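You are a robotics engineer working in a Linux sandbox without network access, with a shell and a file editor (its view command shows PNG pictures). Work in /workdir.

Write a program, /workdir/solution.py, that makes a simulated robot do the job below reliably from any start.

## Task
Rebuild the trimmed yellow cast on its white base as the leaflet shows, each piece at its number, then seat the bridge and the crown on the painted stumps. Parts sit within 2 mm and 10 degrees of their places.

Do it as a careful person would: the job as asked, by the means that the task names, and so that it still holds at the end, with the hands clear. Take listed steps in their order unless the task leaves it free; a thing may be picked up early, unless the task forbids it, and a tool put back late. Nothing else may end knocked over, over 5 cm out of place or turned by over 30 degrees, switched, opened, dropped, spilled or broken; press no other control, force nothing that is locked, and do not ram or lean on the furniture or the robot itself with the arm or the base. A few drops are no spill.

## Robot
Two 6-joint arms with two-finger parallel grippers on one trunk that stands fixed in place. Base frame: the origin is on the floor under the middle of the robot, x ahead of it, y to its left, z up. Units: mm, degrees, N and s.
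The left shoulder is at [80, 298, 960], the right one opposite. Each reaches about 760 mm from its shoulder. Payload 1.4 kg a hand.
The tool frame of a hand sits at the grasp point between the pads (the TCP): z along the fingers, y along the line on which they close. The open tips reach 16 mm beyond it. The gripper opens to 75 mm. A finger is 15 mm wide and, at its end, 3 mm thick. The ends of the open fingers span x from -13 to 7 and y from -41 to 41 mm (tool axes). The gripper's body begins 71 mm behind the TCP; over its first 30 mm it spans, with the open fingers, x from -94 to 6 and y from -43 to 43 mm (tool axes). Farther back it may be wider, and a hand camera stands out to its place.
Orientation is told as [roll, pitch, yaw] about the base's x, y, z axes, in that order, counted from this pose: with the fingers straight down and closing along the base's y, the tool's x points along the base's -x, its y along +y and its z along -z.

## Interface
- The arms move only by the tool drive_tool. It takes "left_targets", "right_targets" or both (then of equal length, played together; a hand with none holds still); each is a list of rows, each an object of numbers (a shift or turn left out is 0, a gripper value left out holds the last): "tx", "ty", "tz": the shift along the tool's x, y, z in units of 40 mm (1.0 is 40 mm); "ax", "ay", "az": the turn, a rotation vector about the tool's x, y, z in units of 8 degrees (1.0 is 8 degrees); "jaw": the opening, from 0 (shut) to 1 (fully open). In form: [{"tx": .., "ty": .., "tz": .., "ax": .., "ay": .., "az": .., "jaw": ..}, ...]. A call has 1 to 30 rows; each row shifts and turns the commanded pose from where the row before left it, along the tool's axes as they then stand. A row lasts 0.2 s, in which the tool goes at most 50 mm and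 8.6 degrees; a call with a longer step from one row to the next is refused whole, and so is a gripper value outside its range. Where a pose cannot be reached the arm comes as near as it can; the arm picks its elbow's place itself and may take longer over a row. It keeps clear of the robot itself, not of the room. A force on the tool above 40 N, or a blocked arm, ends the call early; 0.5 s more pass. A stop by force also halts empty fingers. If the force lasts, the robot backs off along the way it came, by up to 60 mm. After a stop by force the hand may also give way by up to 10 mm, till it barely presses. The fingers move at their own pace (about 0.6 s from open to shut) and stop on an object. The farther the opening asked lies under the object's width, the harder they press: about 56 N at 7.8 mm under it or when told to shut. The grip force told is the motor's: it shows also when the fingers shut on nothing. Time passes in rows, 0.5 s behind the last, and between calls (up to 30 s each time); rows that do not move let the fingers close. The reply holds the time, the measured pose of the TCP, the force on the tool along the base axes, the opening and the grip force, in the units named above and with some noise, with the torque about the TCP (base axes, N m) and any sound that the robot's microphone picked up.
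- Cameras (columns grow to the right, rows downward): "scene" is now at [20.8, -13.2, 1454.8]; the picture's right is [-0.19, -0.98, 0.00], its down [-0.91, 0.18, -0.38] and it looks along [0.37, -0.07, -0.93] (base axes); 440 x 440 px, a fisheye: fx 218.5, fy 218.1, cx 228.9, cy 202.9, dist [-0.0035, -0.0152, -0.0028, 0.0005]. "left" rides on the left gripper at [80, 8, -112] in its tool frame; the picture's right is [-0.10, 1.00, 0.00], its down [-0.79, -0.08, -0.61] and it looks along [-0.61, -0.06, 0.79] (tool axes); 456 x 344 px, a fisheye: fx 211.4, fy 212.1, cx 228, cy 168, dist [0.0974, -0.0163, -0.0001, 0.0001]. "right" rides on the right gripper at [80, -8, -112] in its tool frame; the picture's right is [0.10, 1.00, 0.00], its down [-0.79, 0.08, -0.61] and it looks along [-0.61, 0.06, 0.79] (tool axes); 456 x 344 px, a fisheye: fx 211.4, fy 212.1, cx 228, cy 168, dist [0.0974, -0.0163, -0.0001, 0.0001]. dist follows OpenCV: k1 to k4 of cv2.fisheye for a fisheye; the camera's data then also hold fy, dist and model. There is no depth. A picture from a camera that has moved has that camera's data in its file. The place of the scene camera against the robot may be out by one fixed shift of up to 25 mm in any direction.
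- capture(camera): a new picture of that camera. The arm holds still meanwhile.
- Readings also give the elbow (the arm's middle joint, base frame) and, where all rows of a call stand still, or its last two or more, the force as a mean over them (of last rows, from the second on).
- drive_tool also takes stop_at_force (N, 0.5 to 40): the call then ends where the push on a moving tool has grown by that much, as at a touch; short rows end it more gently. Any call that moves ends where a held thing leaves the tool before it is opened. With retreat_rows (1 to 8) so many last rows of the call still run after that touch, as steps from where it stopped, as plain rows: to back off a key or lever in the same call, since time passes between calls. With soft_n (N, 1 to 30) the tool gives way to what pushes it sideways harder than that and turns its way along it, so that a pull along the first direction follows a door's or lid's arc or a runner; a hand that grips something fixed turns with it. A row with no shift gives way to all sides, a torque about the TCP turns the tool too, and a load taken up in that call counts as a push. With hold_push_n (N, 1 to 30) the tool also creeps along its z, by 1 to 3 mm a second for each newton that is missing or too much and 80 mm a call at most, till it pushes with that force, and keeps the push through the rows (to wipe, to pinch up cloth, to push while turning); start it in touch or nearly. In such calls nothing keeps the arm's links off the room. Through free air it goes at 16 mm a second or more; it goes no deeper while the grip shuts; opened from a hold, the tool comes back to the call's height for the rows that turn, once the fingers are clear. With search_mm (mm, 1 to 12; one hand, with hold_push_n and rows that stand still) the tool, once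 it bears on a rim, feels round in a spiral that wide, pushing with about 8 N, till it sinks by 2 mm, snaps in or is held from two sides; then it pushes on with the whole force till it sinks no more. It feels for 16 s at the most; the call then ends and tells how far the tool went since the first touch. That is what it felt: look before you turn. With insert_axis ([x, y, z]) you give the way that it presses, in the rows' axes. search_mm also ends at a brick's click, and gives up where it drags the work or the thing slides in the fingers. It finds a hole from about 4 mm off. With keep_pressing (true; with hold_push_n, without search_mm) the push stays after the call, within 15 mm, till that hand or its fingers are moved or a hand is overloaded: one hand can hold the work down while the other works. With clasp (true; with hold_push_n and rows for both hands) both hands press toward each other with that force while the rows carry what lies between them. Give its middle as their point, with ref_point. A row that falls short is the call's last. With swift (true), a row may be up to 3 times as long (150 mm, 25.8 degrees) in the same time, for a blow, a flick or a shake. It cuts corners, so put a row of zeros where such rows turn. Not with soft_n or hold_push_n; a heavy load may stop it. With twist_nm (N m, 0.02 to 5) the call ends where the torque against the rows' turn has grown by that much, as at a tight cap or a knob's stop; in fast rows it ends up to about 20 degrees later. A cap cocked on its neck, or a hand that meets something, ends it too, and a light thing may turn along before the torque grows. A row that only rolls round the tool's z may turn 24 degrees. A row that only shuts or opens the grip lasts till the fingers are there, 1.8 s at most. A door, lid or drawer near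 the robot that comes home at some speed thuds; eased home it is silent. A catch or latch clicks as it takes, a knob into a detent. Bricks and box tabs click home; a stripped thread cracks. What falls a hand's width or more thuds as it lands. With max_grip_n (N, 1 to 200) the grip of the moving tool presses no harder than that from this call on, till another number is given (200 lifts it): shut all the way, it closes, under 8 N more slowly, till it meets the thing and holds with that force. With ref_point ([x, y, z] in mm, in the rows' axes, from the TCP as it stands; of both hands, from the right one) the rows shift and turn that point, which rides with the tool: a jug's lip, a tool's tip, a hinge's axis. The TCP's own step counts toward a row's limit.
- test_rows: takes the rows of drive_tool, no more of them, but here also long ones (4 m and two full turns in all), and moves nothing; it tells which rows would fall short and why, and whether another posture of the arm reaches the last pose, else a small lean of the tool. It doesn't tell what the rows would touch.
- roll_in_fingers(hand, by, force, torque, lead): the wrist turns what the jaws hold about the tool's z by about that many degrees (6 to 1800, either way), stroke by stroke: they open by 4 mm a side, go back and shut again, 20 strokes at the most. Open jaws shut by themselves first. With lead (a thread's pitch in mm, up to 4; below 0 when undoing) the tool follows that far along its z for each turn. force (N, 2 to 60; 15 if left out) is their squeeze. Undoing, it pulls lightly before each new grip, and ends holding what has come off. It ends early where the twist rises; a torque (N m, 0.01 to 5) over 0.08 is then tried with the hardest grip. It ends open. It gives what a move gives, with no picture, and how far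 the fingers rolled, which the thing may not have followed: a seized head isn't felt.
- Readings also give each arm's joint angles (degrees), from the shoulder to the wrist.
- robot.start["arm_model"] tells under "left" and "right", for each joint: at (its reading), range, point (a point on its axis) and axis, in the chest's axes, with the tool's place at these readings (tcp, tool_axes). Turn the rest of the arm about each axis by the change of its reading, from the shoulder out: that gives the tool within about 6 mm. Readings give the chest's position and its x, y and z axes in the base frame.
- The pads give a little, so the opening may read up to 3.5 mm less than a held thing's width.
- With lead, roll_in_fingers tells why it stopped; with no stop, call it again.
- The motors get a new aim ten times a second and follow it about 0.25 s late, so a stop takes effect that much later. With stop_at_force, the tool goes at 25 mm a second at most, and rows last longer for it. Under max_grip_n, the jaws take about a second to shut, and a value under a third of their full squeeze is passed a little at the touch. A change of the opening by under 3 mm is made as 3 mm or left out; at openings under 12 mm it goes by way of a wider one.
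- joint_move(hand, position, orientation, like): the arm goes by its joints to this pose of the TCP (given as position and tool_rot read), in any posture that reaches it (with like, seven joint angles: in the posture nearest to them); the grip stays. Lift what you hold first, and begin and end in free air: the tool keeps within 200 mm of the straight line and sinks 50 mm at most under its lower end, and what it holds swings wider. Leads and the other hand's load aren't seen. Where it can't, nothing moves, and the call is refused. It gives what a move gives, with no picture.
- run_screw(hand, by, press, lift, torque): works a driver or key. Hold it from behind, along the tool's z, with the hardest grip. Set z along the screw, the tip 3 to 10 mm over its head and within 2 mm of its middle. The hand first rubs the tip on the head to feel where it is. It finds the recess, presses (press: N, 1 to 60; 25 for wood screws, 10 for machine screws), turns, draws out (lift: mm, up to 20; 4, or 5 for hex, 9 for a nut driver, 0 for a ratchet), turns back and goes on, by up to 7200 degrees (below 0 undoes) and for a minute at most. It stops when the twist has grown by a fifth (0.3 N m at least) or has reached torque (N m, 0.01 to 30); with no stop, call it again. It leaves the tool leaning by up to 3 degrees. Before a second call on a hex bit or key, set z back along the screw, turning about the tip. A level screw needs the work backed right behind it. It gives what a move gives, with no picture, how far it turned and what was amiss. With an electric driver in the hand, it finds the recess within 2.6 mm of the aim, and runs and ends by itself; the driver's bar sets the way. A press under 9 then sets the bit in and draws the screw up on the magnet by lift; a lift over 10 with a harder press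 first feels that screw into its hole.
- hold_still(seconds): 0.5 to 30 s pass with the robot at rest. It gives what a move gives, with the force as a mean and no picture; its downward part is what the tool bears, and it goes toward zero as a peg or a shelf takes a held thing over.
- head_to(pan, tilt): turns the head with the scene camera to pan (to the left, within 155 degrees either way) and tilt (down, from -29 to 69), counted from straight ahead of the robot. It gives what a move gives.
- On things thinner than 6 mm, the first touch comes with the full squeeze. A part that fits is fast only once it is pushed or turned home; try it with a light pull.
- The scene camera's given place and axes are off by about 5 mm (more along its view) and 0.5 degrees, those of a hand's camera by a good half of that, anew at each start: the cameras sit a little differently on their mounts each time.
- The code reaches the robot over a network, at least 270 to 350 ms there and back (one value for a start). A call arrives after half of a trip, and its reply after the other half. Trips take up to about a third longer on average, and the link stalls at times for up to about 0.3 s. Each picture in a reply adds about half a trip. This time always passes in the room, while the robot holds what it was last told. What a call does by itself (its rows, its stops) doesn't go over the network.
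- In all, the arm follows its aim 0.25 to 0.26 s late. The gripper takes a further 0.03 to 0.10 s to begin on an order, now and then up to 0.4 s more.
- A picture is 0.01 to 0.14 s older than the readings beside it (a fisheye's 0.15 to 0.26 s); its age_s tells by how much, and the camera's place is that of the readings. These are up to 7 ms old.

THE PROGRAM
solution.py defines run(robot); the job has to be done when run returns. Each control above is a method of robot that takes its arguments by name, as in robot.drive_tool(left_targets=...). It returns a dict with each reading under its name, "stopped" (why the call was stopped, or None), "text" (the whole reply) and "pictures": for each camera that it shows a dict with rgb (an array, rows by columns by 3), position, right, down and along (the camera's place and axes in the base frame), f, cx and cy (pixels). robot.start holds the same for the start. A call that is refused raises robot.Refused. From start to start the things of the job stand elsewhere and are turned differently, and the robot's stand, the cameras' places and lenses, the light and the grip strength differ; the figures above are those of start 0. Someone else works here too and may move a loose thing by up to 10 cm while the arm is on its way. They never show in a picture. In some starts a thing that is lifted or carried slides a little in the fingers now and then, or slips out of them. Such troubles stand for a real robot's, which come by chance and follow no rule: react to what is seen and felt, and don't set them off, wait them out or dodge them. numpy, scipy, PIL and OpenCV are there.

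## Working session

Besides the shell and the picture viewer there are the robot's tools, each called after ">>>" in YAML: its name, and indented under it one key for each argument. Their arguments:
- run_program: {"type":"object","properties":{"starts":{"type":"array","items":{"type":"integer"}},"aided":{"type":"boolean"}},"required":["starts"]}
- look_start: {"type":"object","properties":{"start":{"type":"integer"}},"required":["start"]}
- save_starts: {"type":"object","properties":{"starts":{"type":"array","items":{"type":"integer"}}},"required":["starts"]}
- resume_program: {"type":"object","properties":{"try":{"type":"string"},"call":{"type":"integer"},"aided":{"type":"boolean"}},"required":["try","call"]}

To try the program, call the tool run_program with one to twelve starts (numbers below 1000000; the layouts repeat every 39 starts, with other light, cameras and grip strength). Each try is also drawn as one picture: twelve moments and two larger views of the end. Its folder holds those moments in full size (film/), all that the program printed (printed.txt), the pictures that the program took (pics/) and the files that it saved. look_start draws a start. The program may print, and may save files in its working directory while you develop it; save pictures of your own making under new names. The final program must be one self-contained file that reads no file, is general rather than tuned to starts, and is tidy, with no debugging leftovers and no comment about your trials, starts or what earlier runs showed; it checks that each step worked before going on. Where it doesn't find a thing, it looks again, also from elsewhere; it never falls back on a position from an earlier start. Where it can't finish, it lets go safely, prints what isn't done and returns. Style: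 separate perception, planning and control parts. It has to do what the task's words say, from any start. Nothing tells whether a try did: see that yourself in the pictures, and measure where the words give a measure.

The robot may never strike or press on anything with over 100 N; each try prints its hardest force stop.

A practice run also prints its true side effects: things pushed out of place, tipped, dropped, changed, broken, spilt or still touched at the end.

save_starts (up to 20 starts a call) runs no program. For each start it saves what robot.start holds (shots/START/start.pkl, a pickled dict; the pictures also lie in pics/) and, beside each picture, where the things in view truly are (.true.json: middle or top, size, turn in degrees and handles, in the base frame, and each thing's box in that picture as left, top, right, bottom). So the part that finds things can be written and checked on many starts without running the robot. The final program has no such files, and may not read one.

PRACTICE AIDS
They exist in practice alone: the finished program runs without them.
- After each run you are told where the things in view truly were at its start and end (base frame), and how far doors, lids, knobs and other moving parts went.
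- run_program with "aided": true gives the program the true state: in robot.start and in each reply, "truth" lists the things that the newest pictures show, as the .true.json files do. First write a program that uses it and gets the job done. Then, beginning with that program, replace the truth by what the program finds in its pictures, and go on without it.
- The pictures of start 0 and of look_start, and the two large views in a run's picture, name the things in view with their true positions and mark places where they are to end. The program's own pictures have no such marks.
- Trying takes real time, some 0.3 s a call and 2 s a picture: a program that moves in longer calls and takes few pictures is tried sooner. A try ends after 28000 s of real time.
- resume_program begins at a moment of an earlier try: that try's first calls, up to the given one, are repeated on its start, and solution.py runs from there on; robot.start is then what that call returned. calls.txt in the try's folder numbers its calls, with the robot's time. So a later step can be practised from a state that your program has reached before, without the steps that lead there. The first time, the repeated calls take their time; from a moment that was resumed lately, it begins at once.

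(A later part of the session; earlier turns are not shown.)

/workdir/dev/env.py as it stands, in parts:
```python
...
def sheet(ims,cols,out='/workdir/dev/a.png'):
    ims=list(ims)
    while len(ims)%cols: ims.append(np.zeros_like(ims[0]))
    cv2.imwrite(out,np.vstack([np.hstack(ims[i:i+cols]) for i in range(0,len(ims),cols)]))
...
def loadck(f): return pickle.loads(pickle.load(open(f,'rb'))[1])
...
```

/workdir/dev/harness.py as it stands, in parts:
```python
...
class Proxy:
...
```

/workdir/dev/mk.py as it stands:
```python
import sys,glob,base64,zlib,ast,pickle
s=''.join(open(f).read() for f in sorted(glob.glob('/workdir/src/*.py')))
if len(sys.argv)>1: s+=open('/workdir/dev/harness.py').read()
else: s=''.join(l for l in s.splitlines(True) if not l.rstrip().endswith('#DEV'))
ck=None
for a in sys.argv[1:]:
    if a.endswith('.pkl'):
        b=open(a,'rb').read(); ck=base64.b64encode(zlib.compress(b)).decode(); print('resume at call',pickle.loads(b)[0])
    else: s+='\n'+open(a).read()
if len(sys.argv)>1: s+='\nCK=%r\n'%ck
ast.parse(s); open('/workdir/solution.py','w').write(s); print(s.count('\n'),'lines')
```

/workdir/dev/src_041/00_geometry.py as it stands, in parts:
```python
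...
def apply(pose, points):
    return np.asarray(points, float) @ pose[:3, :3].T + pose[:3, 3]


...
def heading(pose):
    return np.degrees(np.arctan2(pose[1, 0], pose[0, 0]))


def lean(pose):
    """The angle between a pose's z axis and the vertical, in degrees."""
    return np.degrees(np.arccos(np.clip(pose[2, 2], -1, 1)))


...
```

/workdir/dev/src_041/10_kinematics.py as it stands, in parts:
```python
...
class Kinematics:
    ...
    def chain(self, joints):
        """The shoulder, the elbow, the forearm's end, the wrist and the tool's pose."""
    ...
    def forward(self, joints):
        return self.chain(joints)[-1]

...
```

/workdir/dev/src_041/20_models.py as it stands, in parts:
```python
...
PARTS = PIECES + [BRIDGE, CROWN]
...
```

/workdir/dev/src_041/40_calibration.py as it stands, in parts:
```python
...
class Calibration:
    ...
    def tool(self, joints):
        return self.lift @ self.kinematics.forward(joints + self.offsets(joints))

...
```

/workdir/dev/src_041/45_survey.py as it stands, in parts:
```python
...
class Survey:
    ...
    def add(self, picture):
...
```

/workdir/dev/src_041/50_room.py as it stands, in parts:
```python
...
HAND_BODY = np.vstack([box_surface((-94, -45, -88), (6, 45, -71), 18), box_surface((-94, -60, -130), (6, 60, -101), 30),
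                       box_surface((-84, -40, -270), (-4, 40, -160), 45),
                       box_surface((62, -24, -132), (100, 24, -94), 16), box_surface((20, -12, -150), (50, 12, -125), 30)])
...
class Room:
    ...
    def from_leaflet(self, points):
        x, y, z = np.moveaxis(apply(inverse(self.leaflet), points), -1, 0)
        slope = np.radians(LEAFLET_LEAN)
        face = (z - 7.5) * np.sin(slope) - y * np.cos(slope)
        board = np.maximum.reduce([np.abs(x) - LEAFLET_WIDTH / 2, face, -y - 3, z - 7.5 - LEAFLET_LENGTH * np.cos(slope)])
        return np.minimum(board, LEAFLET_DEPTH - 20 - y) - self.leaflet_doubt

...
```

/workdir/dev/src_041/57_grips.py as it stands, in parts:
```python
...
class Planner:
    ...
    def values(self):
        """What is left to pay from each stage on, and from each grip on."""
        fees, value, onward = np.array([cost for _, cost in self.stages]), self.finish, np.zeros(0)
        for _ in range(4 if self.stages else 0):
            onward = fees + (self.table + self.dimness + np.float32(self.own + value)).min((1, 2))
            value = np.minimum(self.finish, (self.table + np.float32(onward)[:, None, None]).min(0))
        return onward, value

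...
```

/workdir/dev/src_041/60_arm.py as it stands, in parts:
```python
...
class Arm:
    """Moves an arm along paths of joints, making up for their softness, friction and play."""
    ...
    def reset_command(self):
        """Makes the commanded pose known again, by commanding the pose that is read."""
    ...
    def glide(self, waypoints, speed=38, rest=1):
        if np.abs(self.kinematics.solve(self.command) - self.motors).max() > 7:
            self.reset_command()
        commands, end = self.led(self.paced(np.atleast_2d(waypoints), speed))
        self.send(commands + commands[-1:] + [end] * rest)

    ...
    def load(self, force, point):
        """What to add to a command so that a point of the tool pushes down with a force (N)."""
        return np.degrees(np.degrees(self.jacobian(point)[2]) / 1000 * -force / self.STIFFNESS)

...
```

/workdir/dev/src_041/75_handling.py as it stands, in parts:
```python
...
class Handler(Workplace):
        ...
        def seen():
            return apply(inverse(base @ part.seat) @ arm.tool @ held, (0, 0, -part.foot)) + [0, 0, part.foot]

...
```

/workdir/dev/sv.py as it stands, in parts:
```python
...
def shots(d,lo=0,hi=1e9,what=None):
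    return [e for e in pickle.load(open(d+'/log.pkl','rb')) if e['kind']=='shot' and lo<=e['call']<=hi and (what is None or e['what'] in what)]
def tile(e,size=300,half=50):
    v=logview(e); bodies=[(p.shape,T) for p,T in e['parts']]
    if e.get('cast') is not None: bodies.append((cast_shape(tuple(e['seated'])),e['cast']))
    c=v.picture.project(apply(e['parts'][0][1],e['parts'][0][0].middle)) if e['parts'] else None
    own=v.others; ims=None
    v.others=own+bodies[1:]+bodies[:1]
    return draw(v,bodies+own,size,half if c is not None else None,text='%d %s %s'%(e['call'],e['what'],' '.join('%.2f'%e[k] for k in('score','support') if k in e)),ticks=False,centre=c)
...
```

```bash
cd /workdir && ls runs/041_start9/film runs/041_start9/pics | head -24; ls runs/041_start9/pics | wc -l; cat > dev/t.py <<'E'
exec(open("dev/env.py").read())
w,=loadck('runs/041_start9/ck_8.pkl'); a=w.arms[1]; c=a.calibration
print(c.values.round(1))
q=np.array([31.1,68.8,28.8,73.6,87.7,54.1]); T=c.tool(q)
print(T.round(2)); print([np.round(x) for x in c.kinematics.chain(q)[:4]])
P=apply(T,HAND_BODY); d=w.room.from_leaflet(P)+w.room.leaflet_doubt; print(d.min(),HAND_BODY[d.argmin()],w.room.leaflet[:3,3],heading(w.room.leaflet))
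for d in sorted(glob.glob('runs/04[01]_start*')):
    L=pickle.load(open(d+'/log.pkl','rb'))
    for e in L:
        if e['kind']=='send' and e['by']=='glide' and len(e['commands'])<31 and abs((e['now']-e['commands'][-1])[1:4].sum())>2: print(d[5:],e['call'],e['hand'],e['commands'][-1].round(),(e['now']-e['commands'][-1])[1:4].sum().round(1),Kinematics(e['hand']).forward(e['now'])[:3,3].round())
E
python dev/t.py | head -50
```

```text
runs/041_start9/film:
00_0s.png
01_48s.png
02_110s.png
03_208s.png
04_331s.png
05_506s.png
06_741s.png
07_918s.png
08_1151s.png
09_1497s.png
10_1841s.png
11_2200s.png

runs/041_start9/pics:
000_left.json
000_left.png
000_right.json
000_right.png
000_scene.json
000_scene.png
008_scene.json
008_scene.png
011_left.json
692
[ 0.2 -0.1 -0.   4.8  1.9 -2.4  4.1 -2.4 -3.8 -0.4  0.3 -0.  -0.7 -1.7 -0.7]
[[ -0.94   0.35   0.05 492.74]
 [  0.35   0.94   0.04  -2.1 ]
 [ -0.04   0.06  -1.   834.2 ]
 [  0.     0.     0.     1.  ]]
[array([  77., -290.,  960.]), array([ 288., -163., 1055.]), array([ 503.,  -33., 1083.]), array([ 512.,  -27., 1009.])]
55.707864848409955 [-94.  45. -71.] [578.41 -23.64 740.  ] -44.16666666666663
040_start11 316 left [21. 41. 95. -8. 78. -2.] 2.3 [568.  77. 824.]
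040_start14 330 right [ 27.  74.  15.  81.  68. -52.] 3.0 [460. -99. 839.]
040_start3 587 left [ 25.  61.  45.  33.  81. -14.] 9.3 [539. -50. 848.]
040_start7 369 right [ 33.  75.  22.  77. 106.  44.] -6.3 [525. -15. 824.]
040_start9 374 right [32. 72. 22. 84. 89. 56.] 3.5 [462.   3. 783.]
040_start9 377 right [32. 77. 22. 85. 87. 54.] -18.6 [501.  29. 872.]
040_start9 379 right [ 18.  25. 114.  26.  65.  -1.] 3.6 [ 362. -130.  820.]
040_start9 381 right [ 46.  34. 101.  39. 113.  29.] 2.2 [337. -74. 808.]
040_start9 383 right [ 33.  42.  87.  64.  70. -70.] 2.2 [340. -93. 818.]
040_start9 385 right [ -0. -44.  97.  39.  90.   0.] 2.3 [ 303. -299. 1301.]
040_start9 391 right [ 28.  26. 126.  -4.  47. -71.] 2.9 [368. -38. 811.]
040_start9 393 right [ -0. -44.  97.  39.  90.   0.] 2.3 [ 302. -298. 1300.]
040_start9 399 right [  24.   32.  112.   27.   40. -103.] 2.8 [370. -56. 812.]
040_start9 401 right [ 32.  34. 109.  16.  47. -62.] 2.7 [371.  -8. 812.]
041_start1 733 right [ 14.  16. 154. -45.  84.  -2.] 30.5 [ 390. -191.  799.]
041_start15 988 right [ 17.  64.  53.  32.  71. -22.] 2.1 [607. -93. 785.]
041_start16 170 right [ 33.  28. 117.  27. 116.  29.] -5.0 [474. -94. 831.]
041_start9 539 right [31. 69. 30. 78. 88. 54.] -4.6 [490.   9. 843.]
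041_start9 541 right [31. 69. 29. 78. 88. 52.] -3.4 [485.   6. 838.]
041_start9 543 right [31. 69. 29. 78. 88. 53.] -5.7 [493.  11. 846.]
```

```bash
cd /workdir && cat > dev/t.py <<'E'
exec(open("dev/env.py").read())
out=[]
for d in sorted(glob.glob('runs/03[5-9]_start*')+glob.glob('runs/04[01]_start*')):
    try: L=pickle.load(open(d+'/log.pkl','rb'))
    except Exception: continue
    for e in L:
        if e['kind']=='send' and e['by']=='glide' and len(e['commands'])<31 and e['commands'][-1][3]>75.5: out.append((e['commands'][-1][3],d[5:]+' %d %s'%(e['call'],e['hand'][0]),e['commands'][-1].round().astype(int),(e['now']-e['commands'][-1])[1:4].sum().round(1)))
print(len(out)); seen=set()
for o in sorted(out,key=lambda o:-o[0]):
    k=tuple(o[2]//8)
    if k not in seen: print(*o[1:])
    seen.add(k)
s=pickle.load(open('shots/0/start.pkl','rb'))
print([j['range'] for j in s['arm_model']['right']['joints']] if 'joints' in s['arm_model']['right'] else s['arm_model']['right'].keys())
E
python dev/t.py | head -50
```

```text
111
041_start13 482 l [  34   69   26   88   92 -111] -1.6
040_start16 547 r [ 35  64  35  86  92 -84] -0.5
040_start9 377 r [32 77 22 85 87 54] -18.6
040_start7 591 l [  40   79   22   85  106 -106] 0.1
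040_start16 568 r [ 35  68  30  85  92 -85] 0.4
040_start7 576 l [  40   79   22   85  112 -105] 0.7
040_start7 600 l [  41   74   26   85  109 -105] 0.7
040_start7 578 l [  40   81   22   85  113 -105] 0.1
040_start16 750 r [ 33  62  41  84  91 -20] 0.7
041_start13 503 l [  34   65   36   84   89 -110] 0.4
040_start9 374 r [32 72 22 84 89 56] 3.5
041_start19 573 r [26 65 34 83 92 68] 1.0
040_start11 315 l [ 18  70  25  82  66 -77] -0.8
040_start7 572 l [  39   75   22   82  111 -110] -0.7
041_start15 713 r [  22   72   29   82   87 -107] -0.1
041_start16 305 r [18 69 29 82 86 50] 0.5
041_start3 299 r [   3   66   43   82   71 -112] -0.1
041_start15 623 r [30 60 43 82 88 56] -0.1
040_start14 330 r [ 27  74  15  81  68 -52] 3.0
041_start15 665 r [32 60 43 80 88 26] 0.4
041_start15 642 r [30 60 45 80 90 54] 0.8
041_start15 692 r [  22   71   32   80   87 -105] 0.2
041_start14 108 r [ 13  70  36  80  44 -95] -0.0
040_start16 94 l [ 44  63  51  79  42 -89] 0.5
041_start16 308 r [ 18  62  46  79 103 106] -0.1
038_start3 22 l [ 45  70  28  79  92 -99] -0.0
040_start14 118 r [ 12  71  36  79  44 -95] 0.4
041_start13 377 l [ 47  59  57  79  68 -59] -0.0
038_start8 225 l [ 20  72  29  79  44 -93] -0.1
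040_start16 732 r [ 33  60  49  79  92 -22] 0.4
041_start1 177 r [ 34  58  62  79  68 -92] -0.1
038_start1 390 r [ 60  65  52  79 107  23] -0.1
041_start3 315 r [   3   65   45   79   71 -112] 0.2
041_start19 557 r [26 63 39 79 92 68] 0.2
038_start8 17 l [18 68 30 79 99 84] -0.2
040_start16 377 r [  8  58  65  79  47 -89] 0.3
040_start11 705 r [ 33  67  33  79 102  69] 0.1
040_start11 299 l [ 18  68  31  78  64 -74] -0.1
041_start13 372 r [ 57  63  46  78 114  37] -0.3
041_start15 701 r [  22   76   29   78   87 -105] -0.1
041_start16 276 r [ 18  61  48  78 103 106] 0.2
038_start1 366 l [ 44  71  32  78 111   2] -0.3
041_start16 302 r [18 70 31 78 86 50] 0.4
041_start13 14 l [ 34  60  47  78 122  92] 0.2
041_start12 582 r [-7 62 73 78 58 38] -0.0
041_start9 541 r [31 69 29 78 88 52] -3.4
041_start12 453 r [ 24  52  68  78  74 -78] -0.1
040_start1 302 r [ 21  65  43  78  35 -99] 0.6
041_start19 559 r [26 64 39 78 92 67] -0.3
```

```bash
cd /workdir && cat > dev/exp_t.py <<'E'
def run(robot):
    robot=Proxy(robot); arm=Arm(robot,'right'); arm.jaw=0.0; arm.reset_command()
    for q in [(31.3,66.3,32.2,76.8,88.1,53.1),(30.9,68.7,29.5,77.6,87.6,54.2),(31.3,68.9,28.9,78,87.9,52.3),(31.3,66.3,34,77,88.1,53.1)]:
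        arm.glide(np.array(q),8); r=arm.reply
        print(q, r['right_joint angles'], r['right_contact_force'], r['right_ft_torque'], r['text'][:100].replace('\n',' '))
        if q[2]==28.9: print(r['text']); robot.capture(camera='scene')
E
python dev/mk.py dev/exp_t.py
```

```text
2973 lines
```

>>> resume_program:
  try: "041_start9"
  call: 536

```text
start 9: the program ran to its end; ended at 1224 s after 6 calls; force stops 0; side effects: dc crown is still touched; picture: runs/042_start9/film.png
truly, at the start (base frame, mm): white cast base middle [469.0, -43.0, 767.0], turned 85.0 degrees; red die middle [284.0, -134.0, 754.0], turned 28.0 degrees; gap piece middle [412.0, 65.0, 751.0], turned -38.0 degrees; blue die middle [384.0, -96.0, 754.0], turned 97.0 degrees; short front piece middle [291.0, -51.0, 760.0], turned -42.0 degrees; long front piece middle [478.0, -345.0, 755.0], turned -57.0 degrees; green die middle [338.0, -162.0, 754.0], turned -30.0 degrees; molar piece middle [370.0, -195.0, 745.0], turned -31.0 degrees; porcelain bridge middle [341.0, 7.0, 766.0], turned -42.0 degrees; wooden die rack middle [491.0, -202.0, 753.0], turned -45.0 degrees; wooden die rack middle [291.0, -51.0, 753.0], turned -42.0 degrees; bur stand middle [568.0, -306.0, 751.0], turned -45.0 degrees; black sanding drum middle [634.0, -202.0, 767.0], turned -45.0 degrees; white felt wheel middle [672.0, -241.0, 763.0], turned -45.0 degrees; blue drying rack middle [653.0, -221.0, 749.0], turned -45.0 degrees; cast leaflet middle [645.0, 44.0, 873.0], turned -44.0 degrees
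truly, at the end (base frame, mm): white cast base middle [469.0, -43.0, 767.0], turned 85.0 degrees; red die middle [454.0, -68.0, 798.0], turned 0.0 degrees; gap piece middle [464.0, -67.0, 795.0], turned 8.0 degrees; blue die middle [473.0, -65.0, 798.0], turned 18.0 degrees; short front piece middle [486.0, -56.0, 799.0], turned 50.0 degrees; long front piece middle [485.0, -32.0, 799.0], turned 134.0 degrees; green die middle [468.0, -19.0, 798.0], turned 162.0 degrees; molar piece middle [458.0, -16.0, 799.0], turned 169.0 degrees; porcelain bridge middle [463.0, -67.0, 812.0], turned 9.0 degrees; porcelain crown middle [462.0, -20.0, 819.0], turned 161.0 degrees; cast leaflet middle [645.0, 44.0, 873.0], turned -44.0 degrees; wooden die rack middle [291.0, -51.0, 753.0], turned -42.0 degrees; wooden die rack middle [490.0, -203.0, 753.0], turned -45.0 degrees; blue polishing lens middle [615.0, -183.0, 764.0], turned -45.0 degrees; black sanding drum middle [634.0, -202.0, 767.0], turned -45.0 degrees; blue drying rack middle [653.0, -221.0, 749.0], turned -45.0 degrees
(31.3, 66.3, 32.2, 76.8, 88.1, 53.1) [31.4, 65.7, 0.0, 31.9, 75.0, 88.0, 52.9] [-3.5, -1.8, -1.1] [0.04, -0.06, 0.01] time: 1216.7 left_position: [312.8, 301.5, 1300.3] left_tool_rot: [0.9, -85.3, -0.7] left_contact_fo
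(30.9, 68.7, 29.5, 77.6, 87.6, 54.2) [30.7, 69.6, 0.0, 28.3, 73.9, 87.5, 54.2] [2.1, 1.6, 0.4] [0.06, -0.1, 0.0] time: 1218.9 left_position: [312.8, 301.5, 1300.2] left_tool_rot: [0.9, -85.3, -0.7] left_contact_fo
(31.3, 68.9, 28.9, 78, 87.9, 52.3) [31.5, 68.7, 0.0, 28.5, 73.3, 88.0, 52.3] [2.8, 2.7, -0.5] [0.03, -0.07, 0.02] time: 1221.2 left_position: [312.8, 301.4, 1300.2] left_tool_rot: [0.9, -85.3, -0.7] left_contact_fo
time: 1221.2
left_position: [312.8, 301.4, 1300.2]
left_tool_rot: [0.9, -85.3, -0.7]
left_contact_force: [0.2, -0.2, -0.9]
left_ft_torque: [0.0, 0.02, 0.01]
left_width: 0.0
left_grip_force: 37.6
left_joint angles: [-0.4, -37.9, 0.0, 90.8, 41.8, 89.8, -0.1]
left_elbow: [-82.1, 299.0, 1168.0]
right_position: [490.1, 11.6, 844.5]
right_tool_rot: [8.8, -4.2, -21.0]
right_contact_force: [2.8, 2.7, -0.5]
right_ft_torque: [0.03, -0.07, 0.02]
right_width: 8.9
right_grip_force: 32.3
right_joint angles: [31.5, 68.7, 0.0, 28.5, 73.3, 88.0, 52.3]
right_elbow: [287.1, -161.1, 1055.8]
right joints allow a turn about the tool's z of: [60.0, -10.0]
chest position: [-0.0, -0.0, 960.0]
chest axes: [[1.0, 0.0, 0.0], [0.0, 1.0, 0.0], [0.0, 0.0, 1.0]]
head pan, tilt: [0.0, 58.0]
(31.3, 66.3, 34, 77, 88.1, 53.1) [31.5, 66.5, 0.0, 33.9, 76.5, 88.2, 53.2] [3.0, 2.9, 1.0] [-0.02, 0.0, 0.04] time: 1224.0 left_position: [312.8, 301.5, 1300.2] left_tool_rot: [0.9, -85.3, -0.7] left_contact_fo
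```

```bash
cd /workdir && cat > dev/sv2.py <<'E'
exec(open('/workdir/dev/sv.py').read().split("if sys.argv")[0])
ims=[]
for a in sys.argv[2:]:
    run,calls=a.split(':'); d=glob.glob('/workdir/runs/%s*'%run)[0]; E=shots(d)
    for c in calls.split(','):
        e=min(E,key=lambda e:abs(e['call']-int(c))); ims.append(tile(e,250,float(sys.argv[1])))
        if e['parts'] and e.get('truth'):
            p,T=e['parts'][0]; t=[t for t in e['truth'] if p.name in t['name']]
            if t: print(e['call'],e['what'],'lean %d'%lean(T),apply(T,p.middle).round(),'true',np.round(t[0]['centre']),'tilt',t[0].get('tilt'))
sheet(ims,min(6,len(ims)))
E
python dev/sv2.py 35 041_start9:568,580,622,642,660,671,700,719,771,817,915,975 041_start11:724,746,770,808,812,833
```

```text
569 held lean 0 [ 451. -138.  774.] true [ 450. -138.  775.] tilt 2
580 sight lean 0 [ 453. -137.  740.] true [ 450. -139.  744.] tilt 0
621 sight lean 132 [ 453. -138.  749.] true [ 450. -139.  744.] tilt 0
642 sight lean 64 [ 443. -137.  742.] true [ 441. -137.  744.] tilt 172
661 held lean 0 [ 449. -141.  774.] true [ 447. -141.  774.] tilt 121
671 sight lean 0 [ 452. -139.  742.] true [ 446. -142.  745.] tilt 115
699 sight lean 115 [ 446. -141.  744.] true [ 446. -142.  745.] tilt 115
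719 sight lean 65 [ 356. -101.  743.] true [ 355. -105.  744.] tilt 175
771 sight lean 179 [ 359. -113.  745.] true [ 354. -115.  745.] tilt 90
817 sight lean 64 [ 353. -112.  735.] true [ 355. -118.  745.] tilt 90
915 sight lean 0 [407.  67. 745.] true [405.  61. 745.] tilt 90
975 sight lean 64 [374. -51. 743.] true [373. -59. 745.] tilt 90
724 sight lean 0 [646.  19. 765.] true [643.  19. 766.] tilt 0
746 sight lean 0 [647.  22. 769.] true [643.  19. 766.] tilt 0
770 sight lean 104 [657.  23. 764.] true [643.  19. 766.] tilt 0
808 sight lean 0 [642.  21. 769.] true [643.  19. 766.] tilt 0
810 sight lean 0 [641.  21. 767.] true [643.  19. 766.] tilt 0
817 sight lean 0 [640.  20. 764.] true [695. -11. 744.] tilt 175
```

View /workdir/dev/a.png

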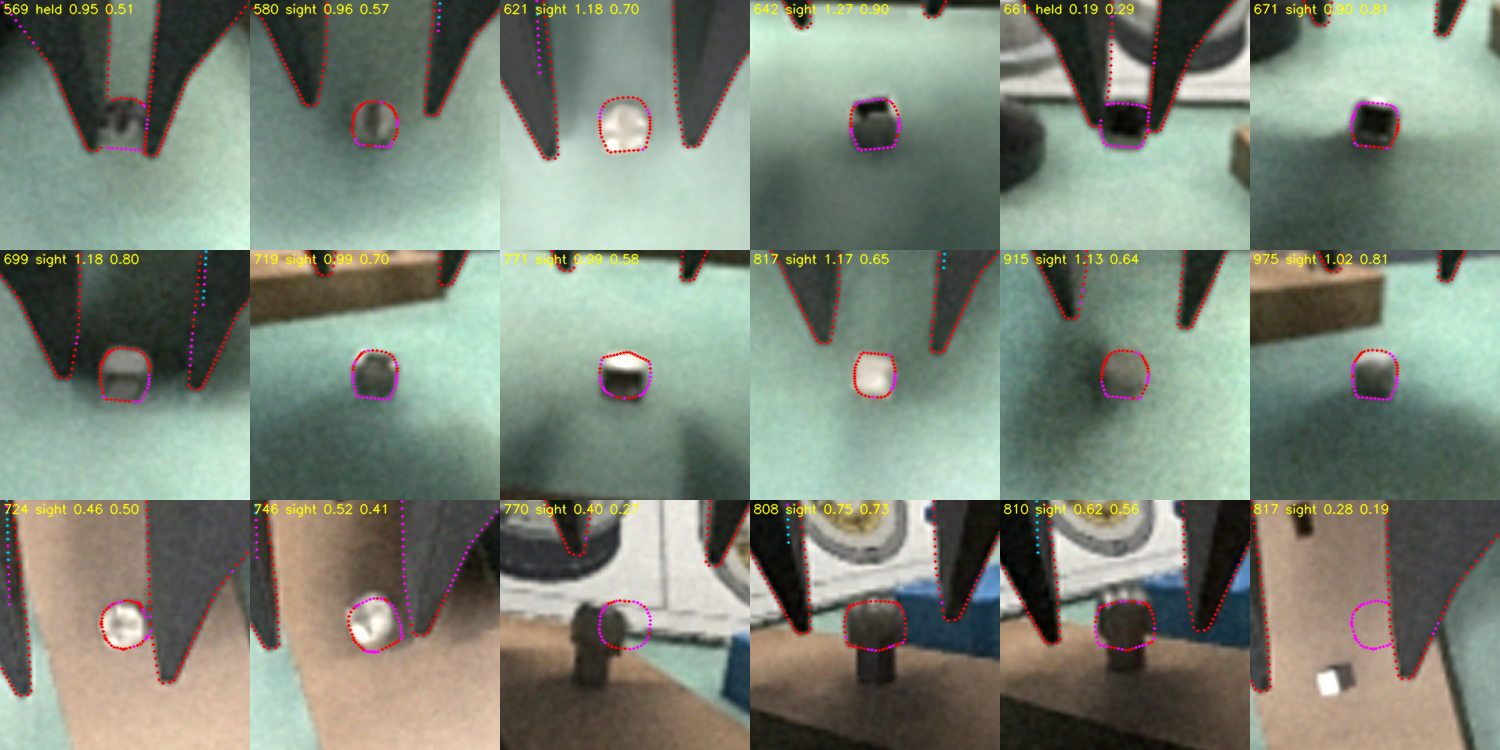

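```bash
cd /workdir && for s in 14 16; do echo == $s; cut -c1-170 runs/041_start$s/say.txt | tail -22; done
```

```text
== 14
281 check [-0. 0.4 -0.3 0.6] 1.5
281 CK 4
319 pick long front piece right tilt -23 off 1.3 tries 3 [-0. -0.9 -0.7] w 36.0 14.5 sc 1.30 sank [5.8 1.5 14.]
319
347 pick long front piece right tilt 0 off 1.2 tries 1 [-0.9 1.1 -0.5] w 37.5 16.6 sc 1.34 sank [1.4 -0.2 2.2]
347
376
394 pick long front piece right tilt 22 off 1.4 tries 1 [0.7 0.3 0.3] w 37.5 36.1 sc 1.39 sank [0.2 0. 0.1]
404 put 90 1 [0.8 -1.3 5.5 -0.1 0. -0.3] -0.8
416
447 pick long front piece right tilt -1 off 1.4 tries 0 [0.5 0.3 0.8] w 37.5 36.3 sc 1.34 sank [-1.2 -0.6 0.1]
457 put 90 1 [-1.4 0.8 2.9 0.3 0.2 -0.5] -0.4
479
486
523 pick long front piece left tilt -23 off 2.2 tries 3 [0. 1.7 -0.4] w 34.5 34.5 sc 1.28 sank [-0.1 -0.1 0.4]
526 slid [-1.6 -2.5 0.2 -6.5 -0.8 -0.2]
534 put 90 2 [3.7 -1.5 3. -0.2 -0.4 -0.6] -0.2
557 pick long front piece left tilt -22 off 0.8 tries 1 [0.4 -1.3 0.1] w 37.5 28.1 sc 1.37 sank [3.2 -0.3 4.9]
557
592
600
600 cpu 205 t None
== 16
107 CK 0
107 [('blu', 1.0, 0, ''), ('cro', 1.0, 0, 'R')] 8
131 pick red die right tilt -30 off None tries 6 [1. 0.6 -0.8] w 9.8 8.7 sc 0.91 sank [0.6 0.3 0.8]
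134
166 pick red die right tilt -20 off 2.3 tries 1 [0.6 1. 0.9] w 28.2 23.0 sc 1.26 sank [-0.1 0. -0.2]
171
209
243
271
303
341 pick red die right tilt 15 off 1.5 tries 1 [-0.8 0.8 0.7] w 26.5 0.2 sc 0.56 sank [0.9 0.2 -0.1]
341
373
398
398 cpu 206 t None
```

```bash
cd /workdir && python dev/sv2.py 55 041_start14:286,318,346,393,397,416,446,479,486,556 041_start16:130,165,169,209,243,271,303,340; python - <<'E'
exec(open("dev/env.py").read())
for s,k,i in((14,4,4),(16,0,0)):
    w,=loadck('runs/041_start%d/ck_%d.pkl'%(s,k)); f=w.room.loose[PARTS[i]]; print(f.middle,lean(f.pose),heading(f.pose),f.racked,f.score)
E
```

```text
281 check lean 0 [510. -43. 800.] true [508. -42. 799.] tilt 0
318 sight lean 114 [ 584. -388.  749.] true [ 583. -386.  750.] tilt 116
346 sight lean 91 [ 597. -389.  748.] true [ 596. -388.  749.] tilt 90
393 sight lean 90 [ 570. -382.  751.] true [ 567. -381.  749.] tilt 90
397 held lean 89 [ 568. -382.  773.] true [ 566. -381.  770.] tilt 90
416 sight lean 90 [404. -64. 753.] true [403. -67. 750.] tilt 116
446 sight lean 113 [407. -68. 749.] true [403. -67. 750.] tilt 116
477 sight lean 89 [416. -72. 749.] true [410. -69. 749.] tilt 90
486 sight lean 90 [403. -78. 746.] true [389. -74. 750.] tilt 116
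556 sight lean 89 [474. 115. 749.] true [474. 116. 749.] tilt 90
130 sight lean 0 [574. -31. 753.] true [564. -31. 754.] tilt 0
165 sight lean 90 [583. -34. 748.] true [577. -36. 747.] tilt 90
165 sight lean 90 [583. -34. 748.] true [577. -36. 747.] tilt 90
209 sight lean 90 [ 514. -100.  744.] true [ 508. -100.  745.] tilt 90
243 sight lean 90 [510. -99. 744.] true [ 508. -100.  745.] tilt 90
271 sight lean 90 [514. -98. 745.] true [ 508. -100.  745.] tilt 90
303 sight lean 89 [516. -98. 744.] true [ 508. -100.  745.] tilt 90
340 sight lean 89 [514. -99. 746.] true [ 508. -100.  745.] tilt 90Traceback (most recent call last):
  File "<stdin>", line 3, in <module>
KeyError: Part(name='long front piece', shape=<__main__.Shape object at 0x7f6b0fb87350>, material='yellow', seat=array([[  0.69,  -0.72,   0.  ,  14.58],
       [  0.72,   0.69,   0.  , -16.89],
       [  0.  ,   0.  ,   1.  ,   0.  ],
       [  0.  ,   0.  ,   0.  ,   1.  ]]), entry=9.8, foot=9.8, racked=14.8, rack=<__main__.Shape object at 0x7f6b0f09e120>)
```

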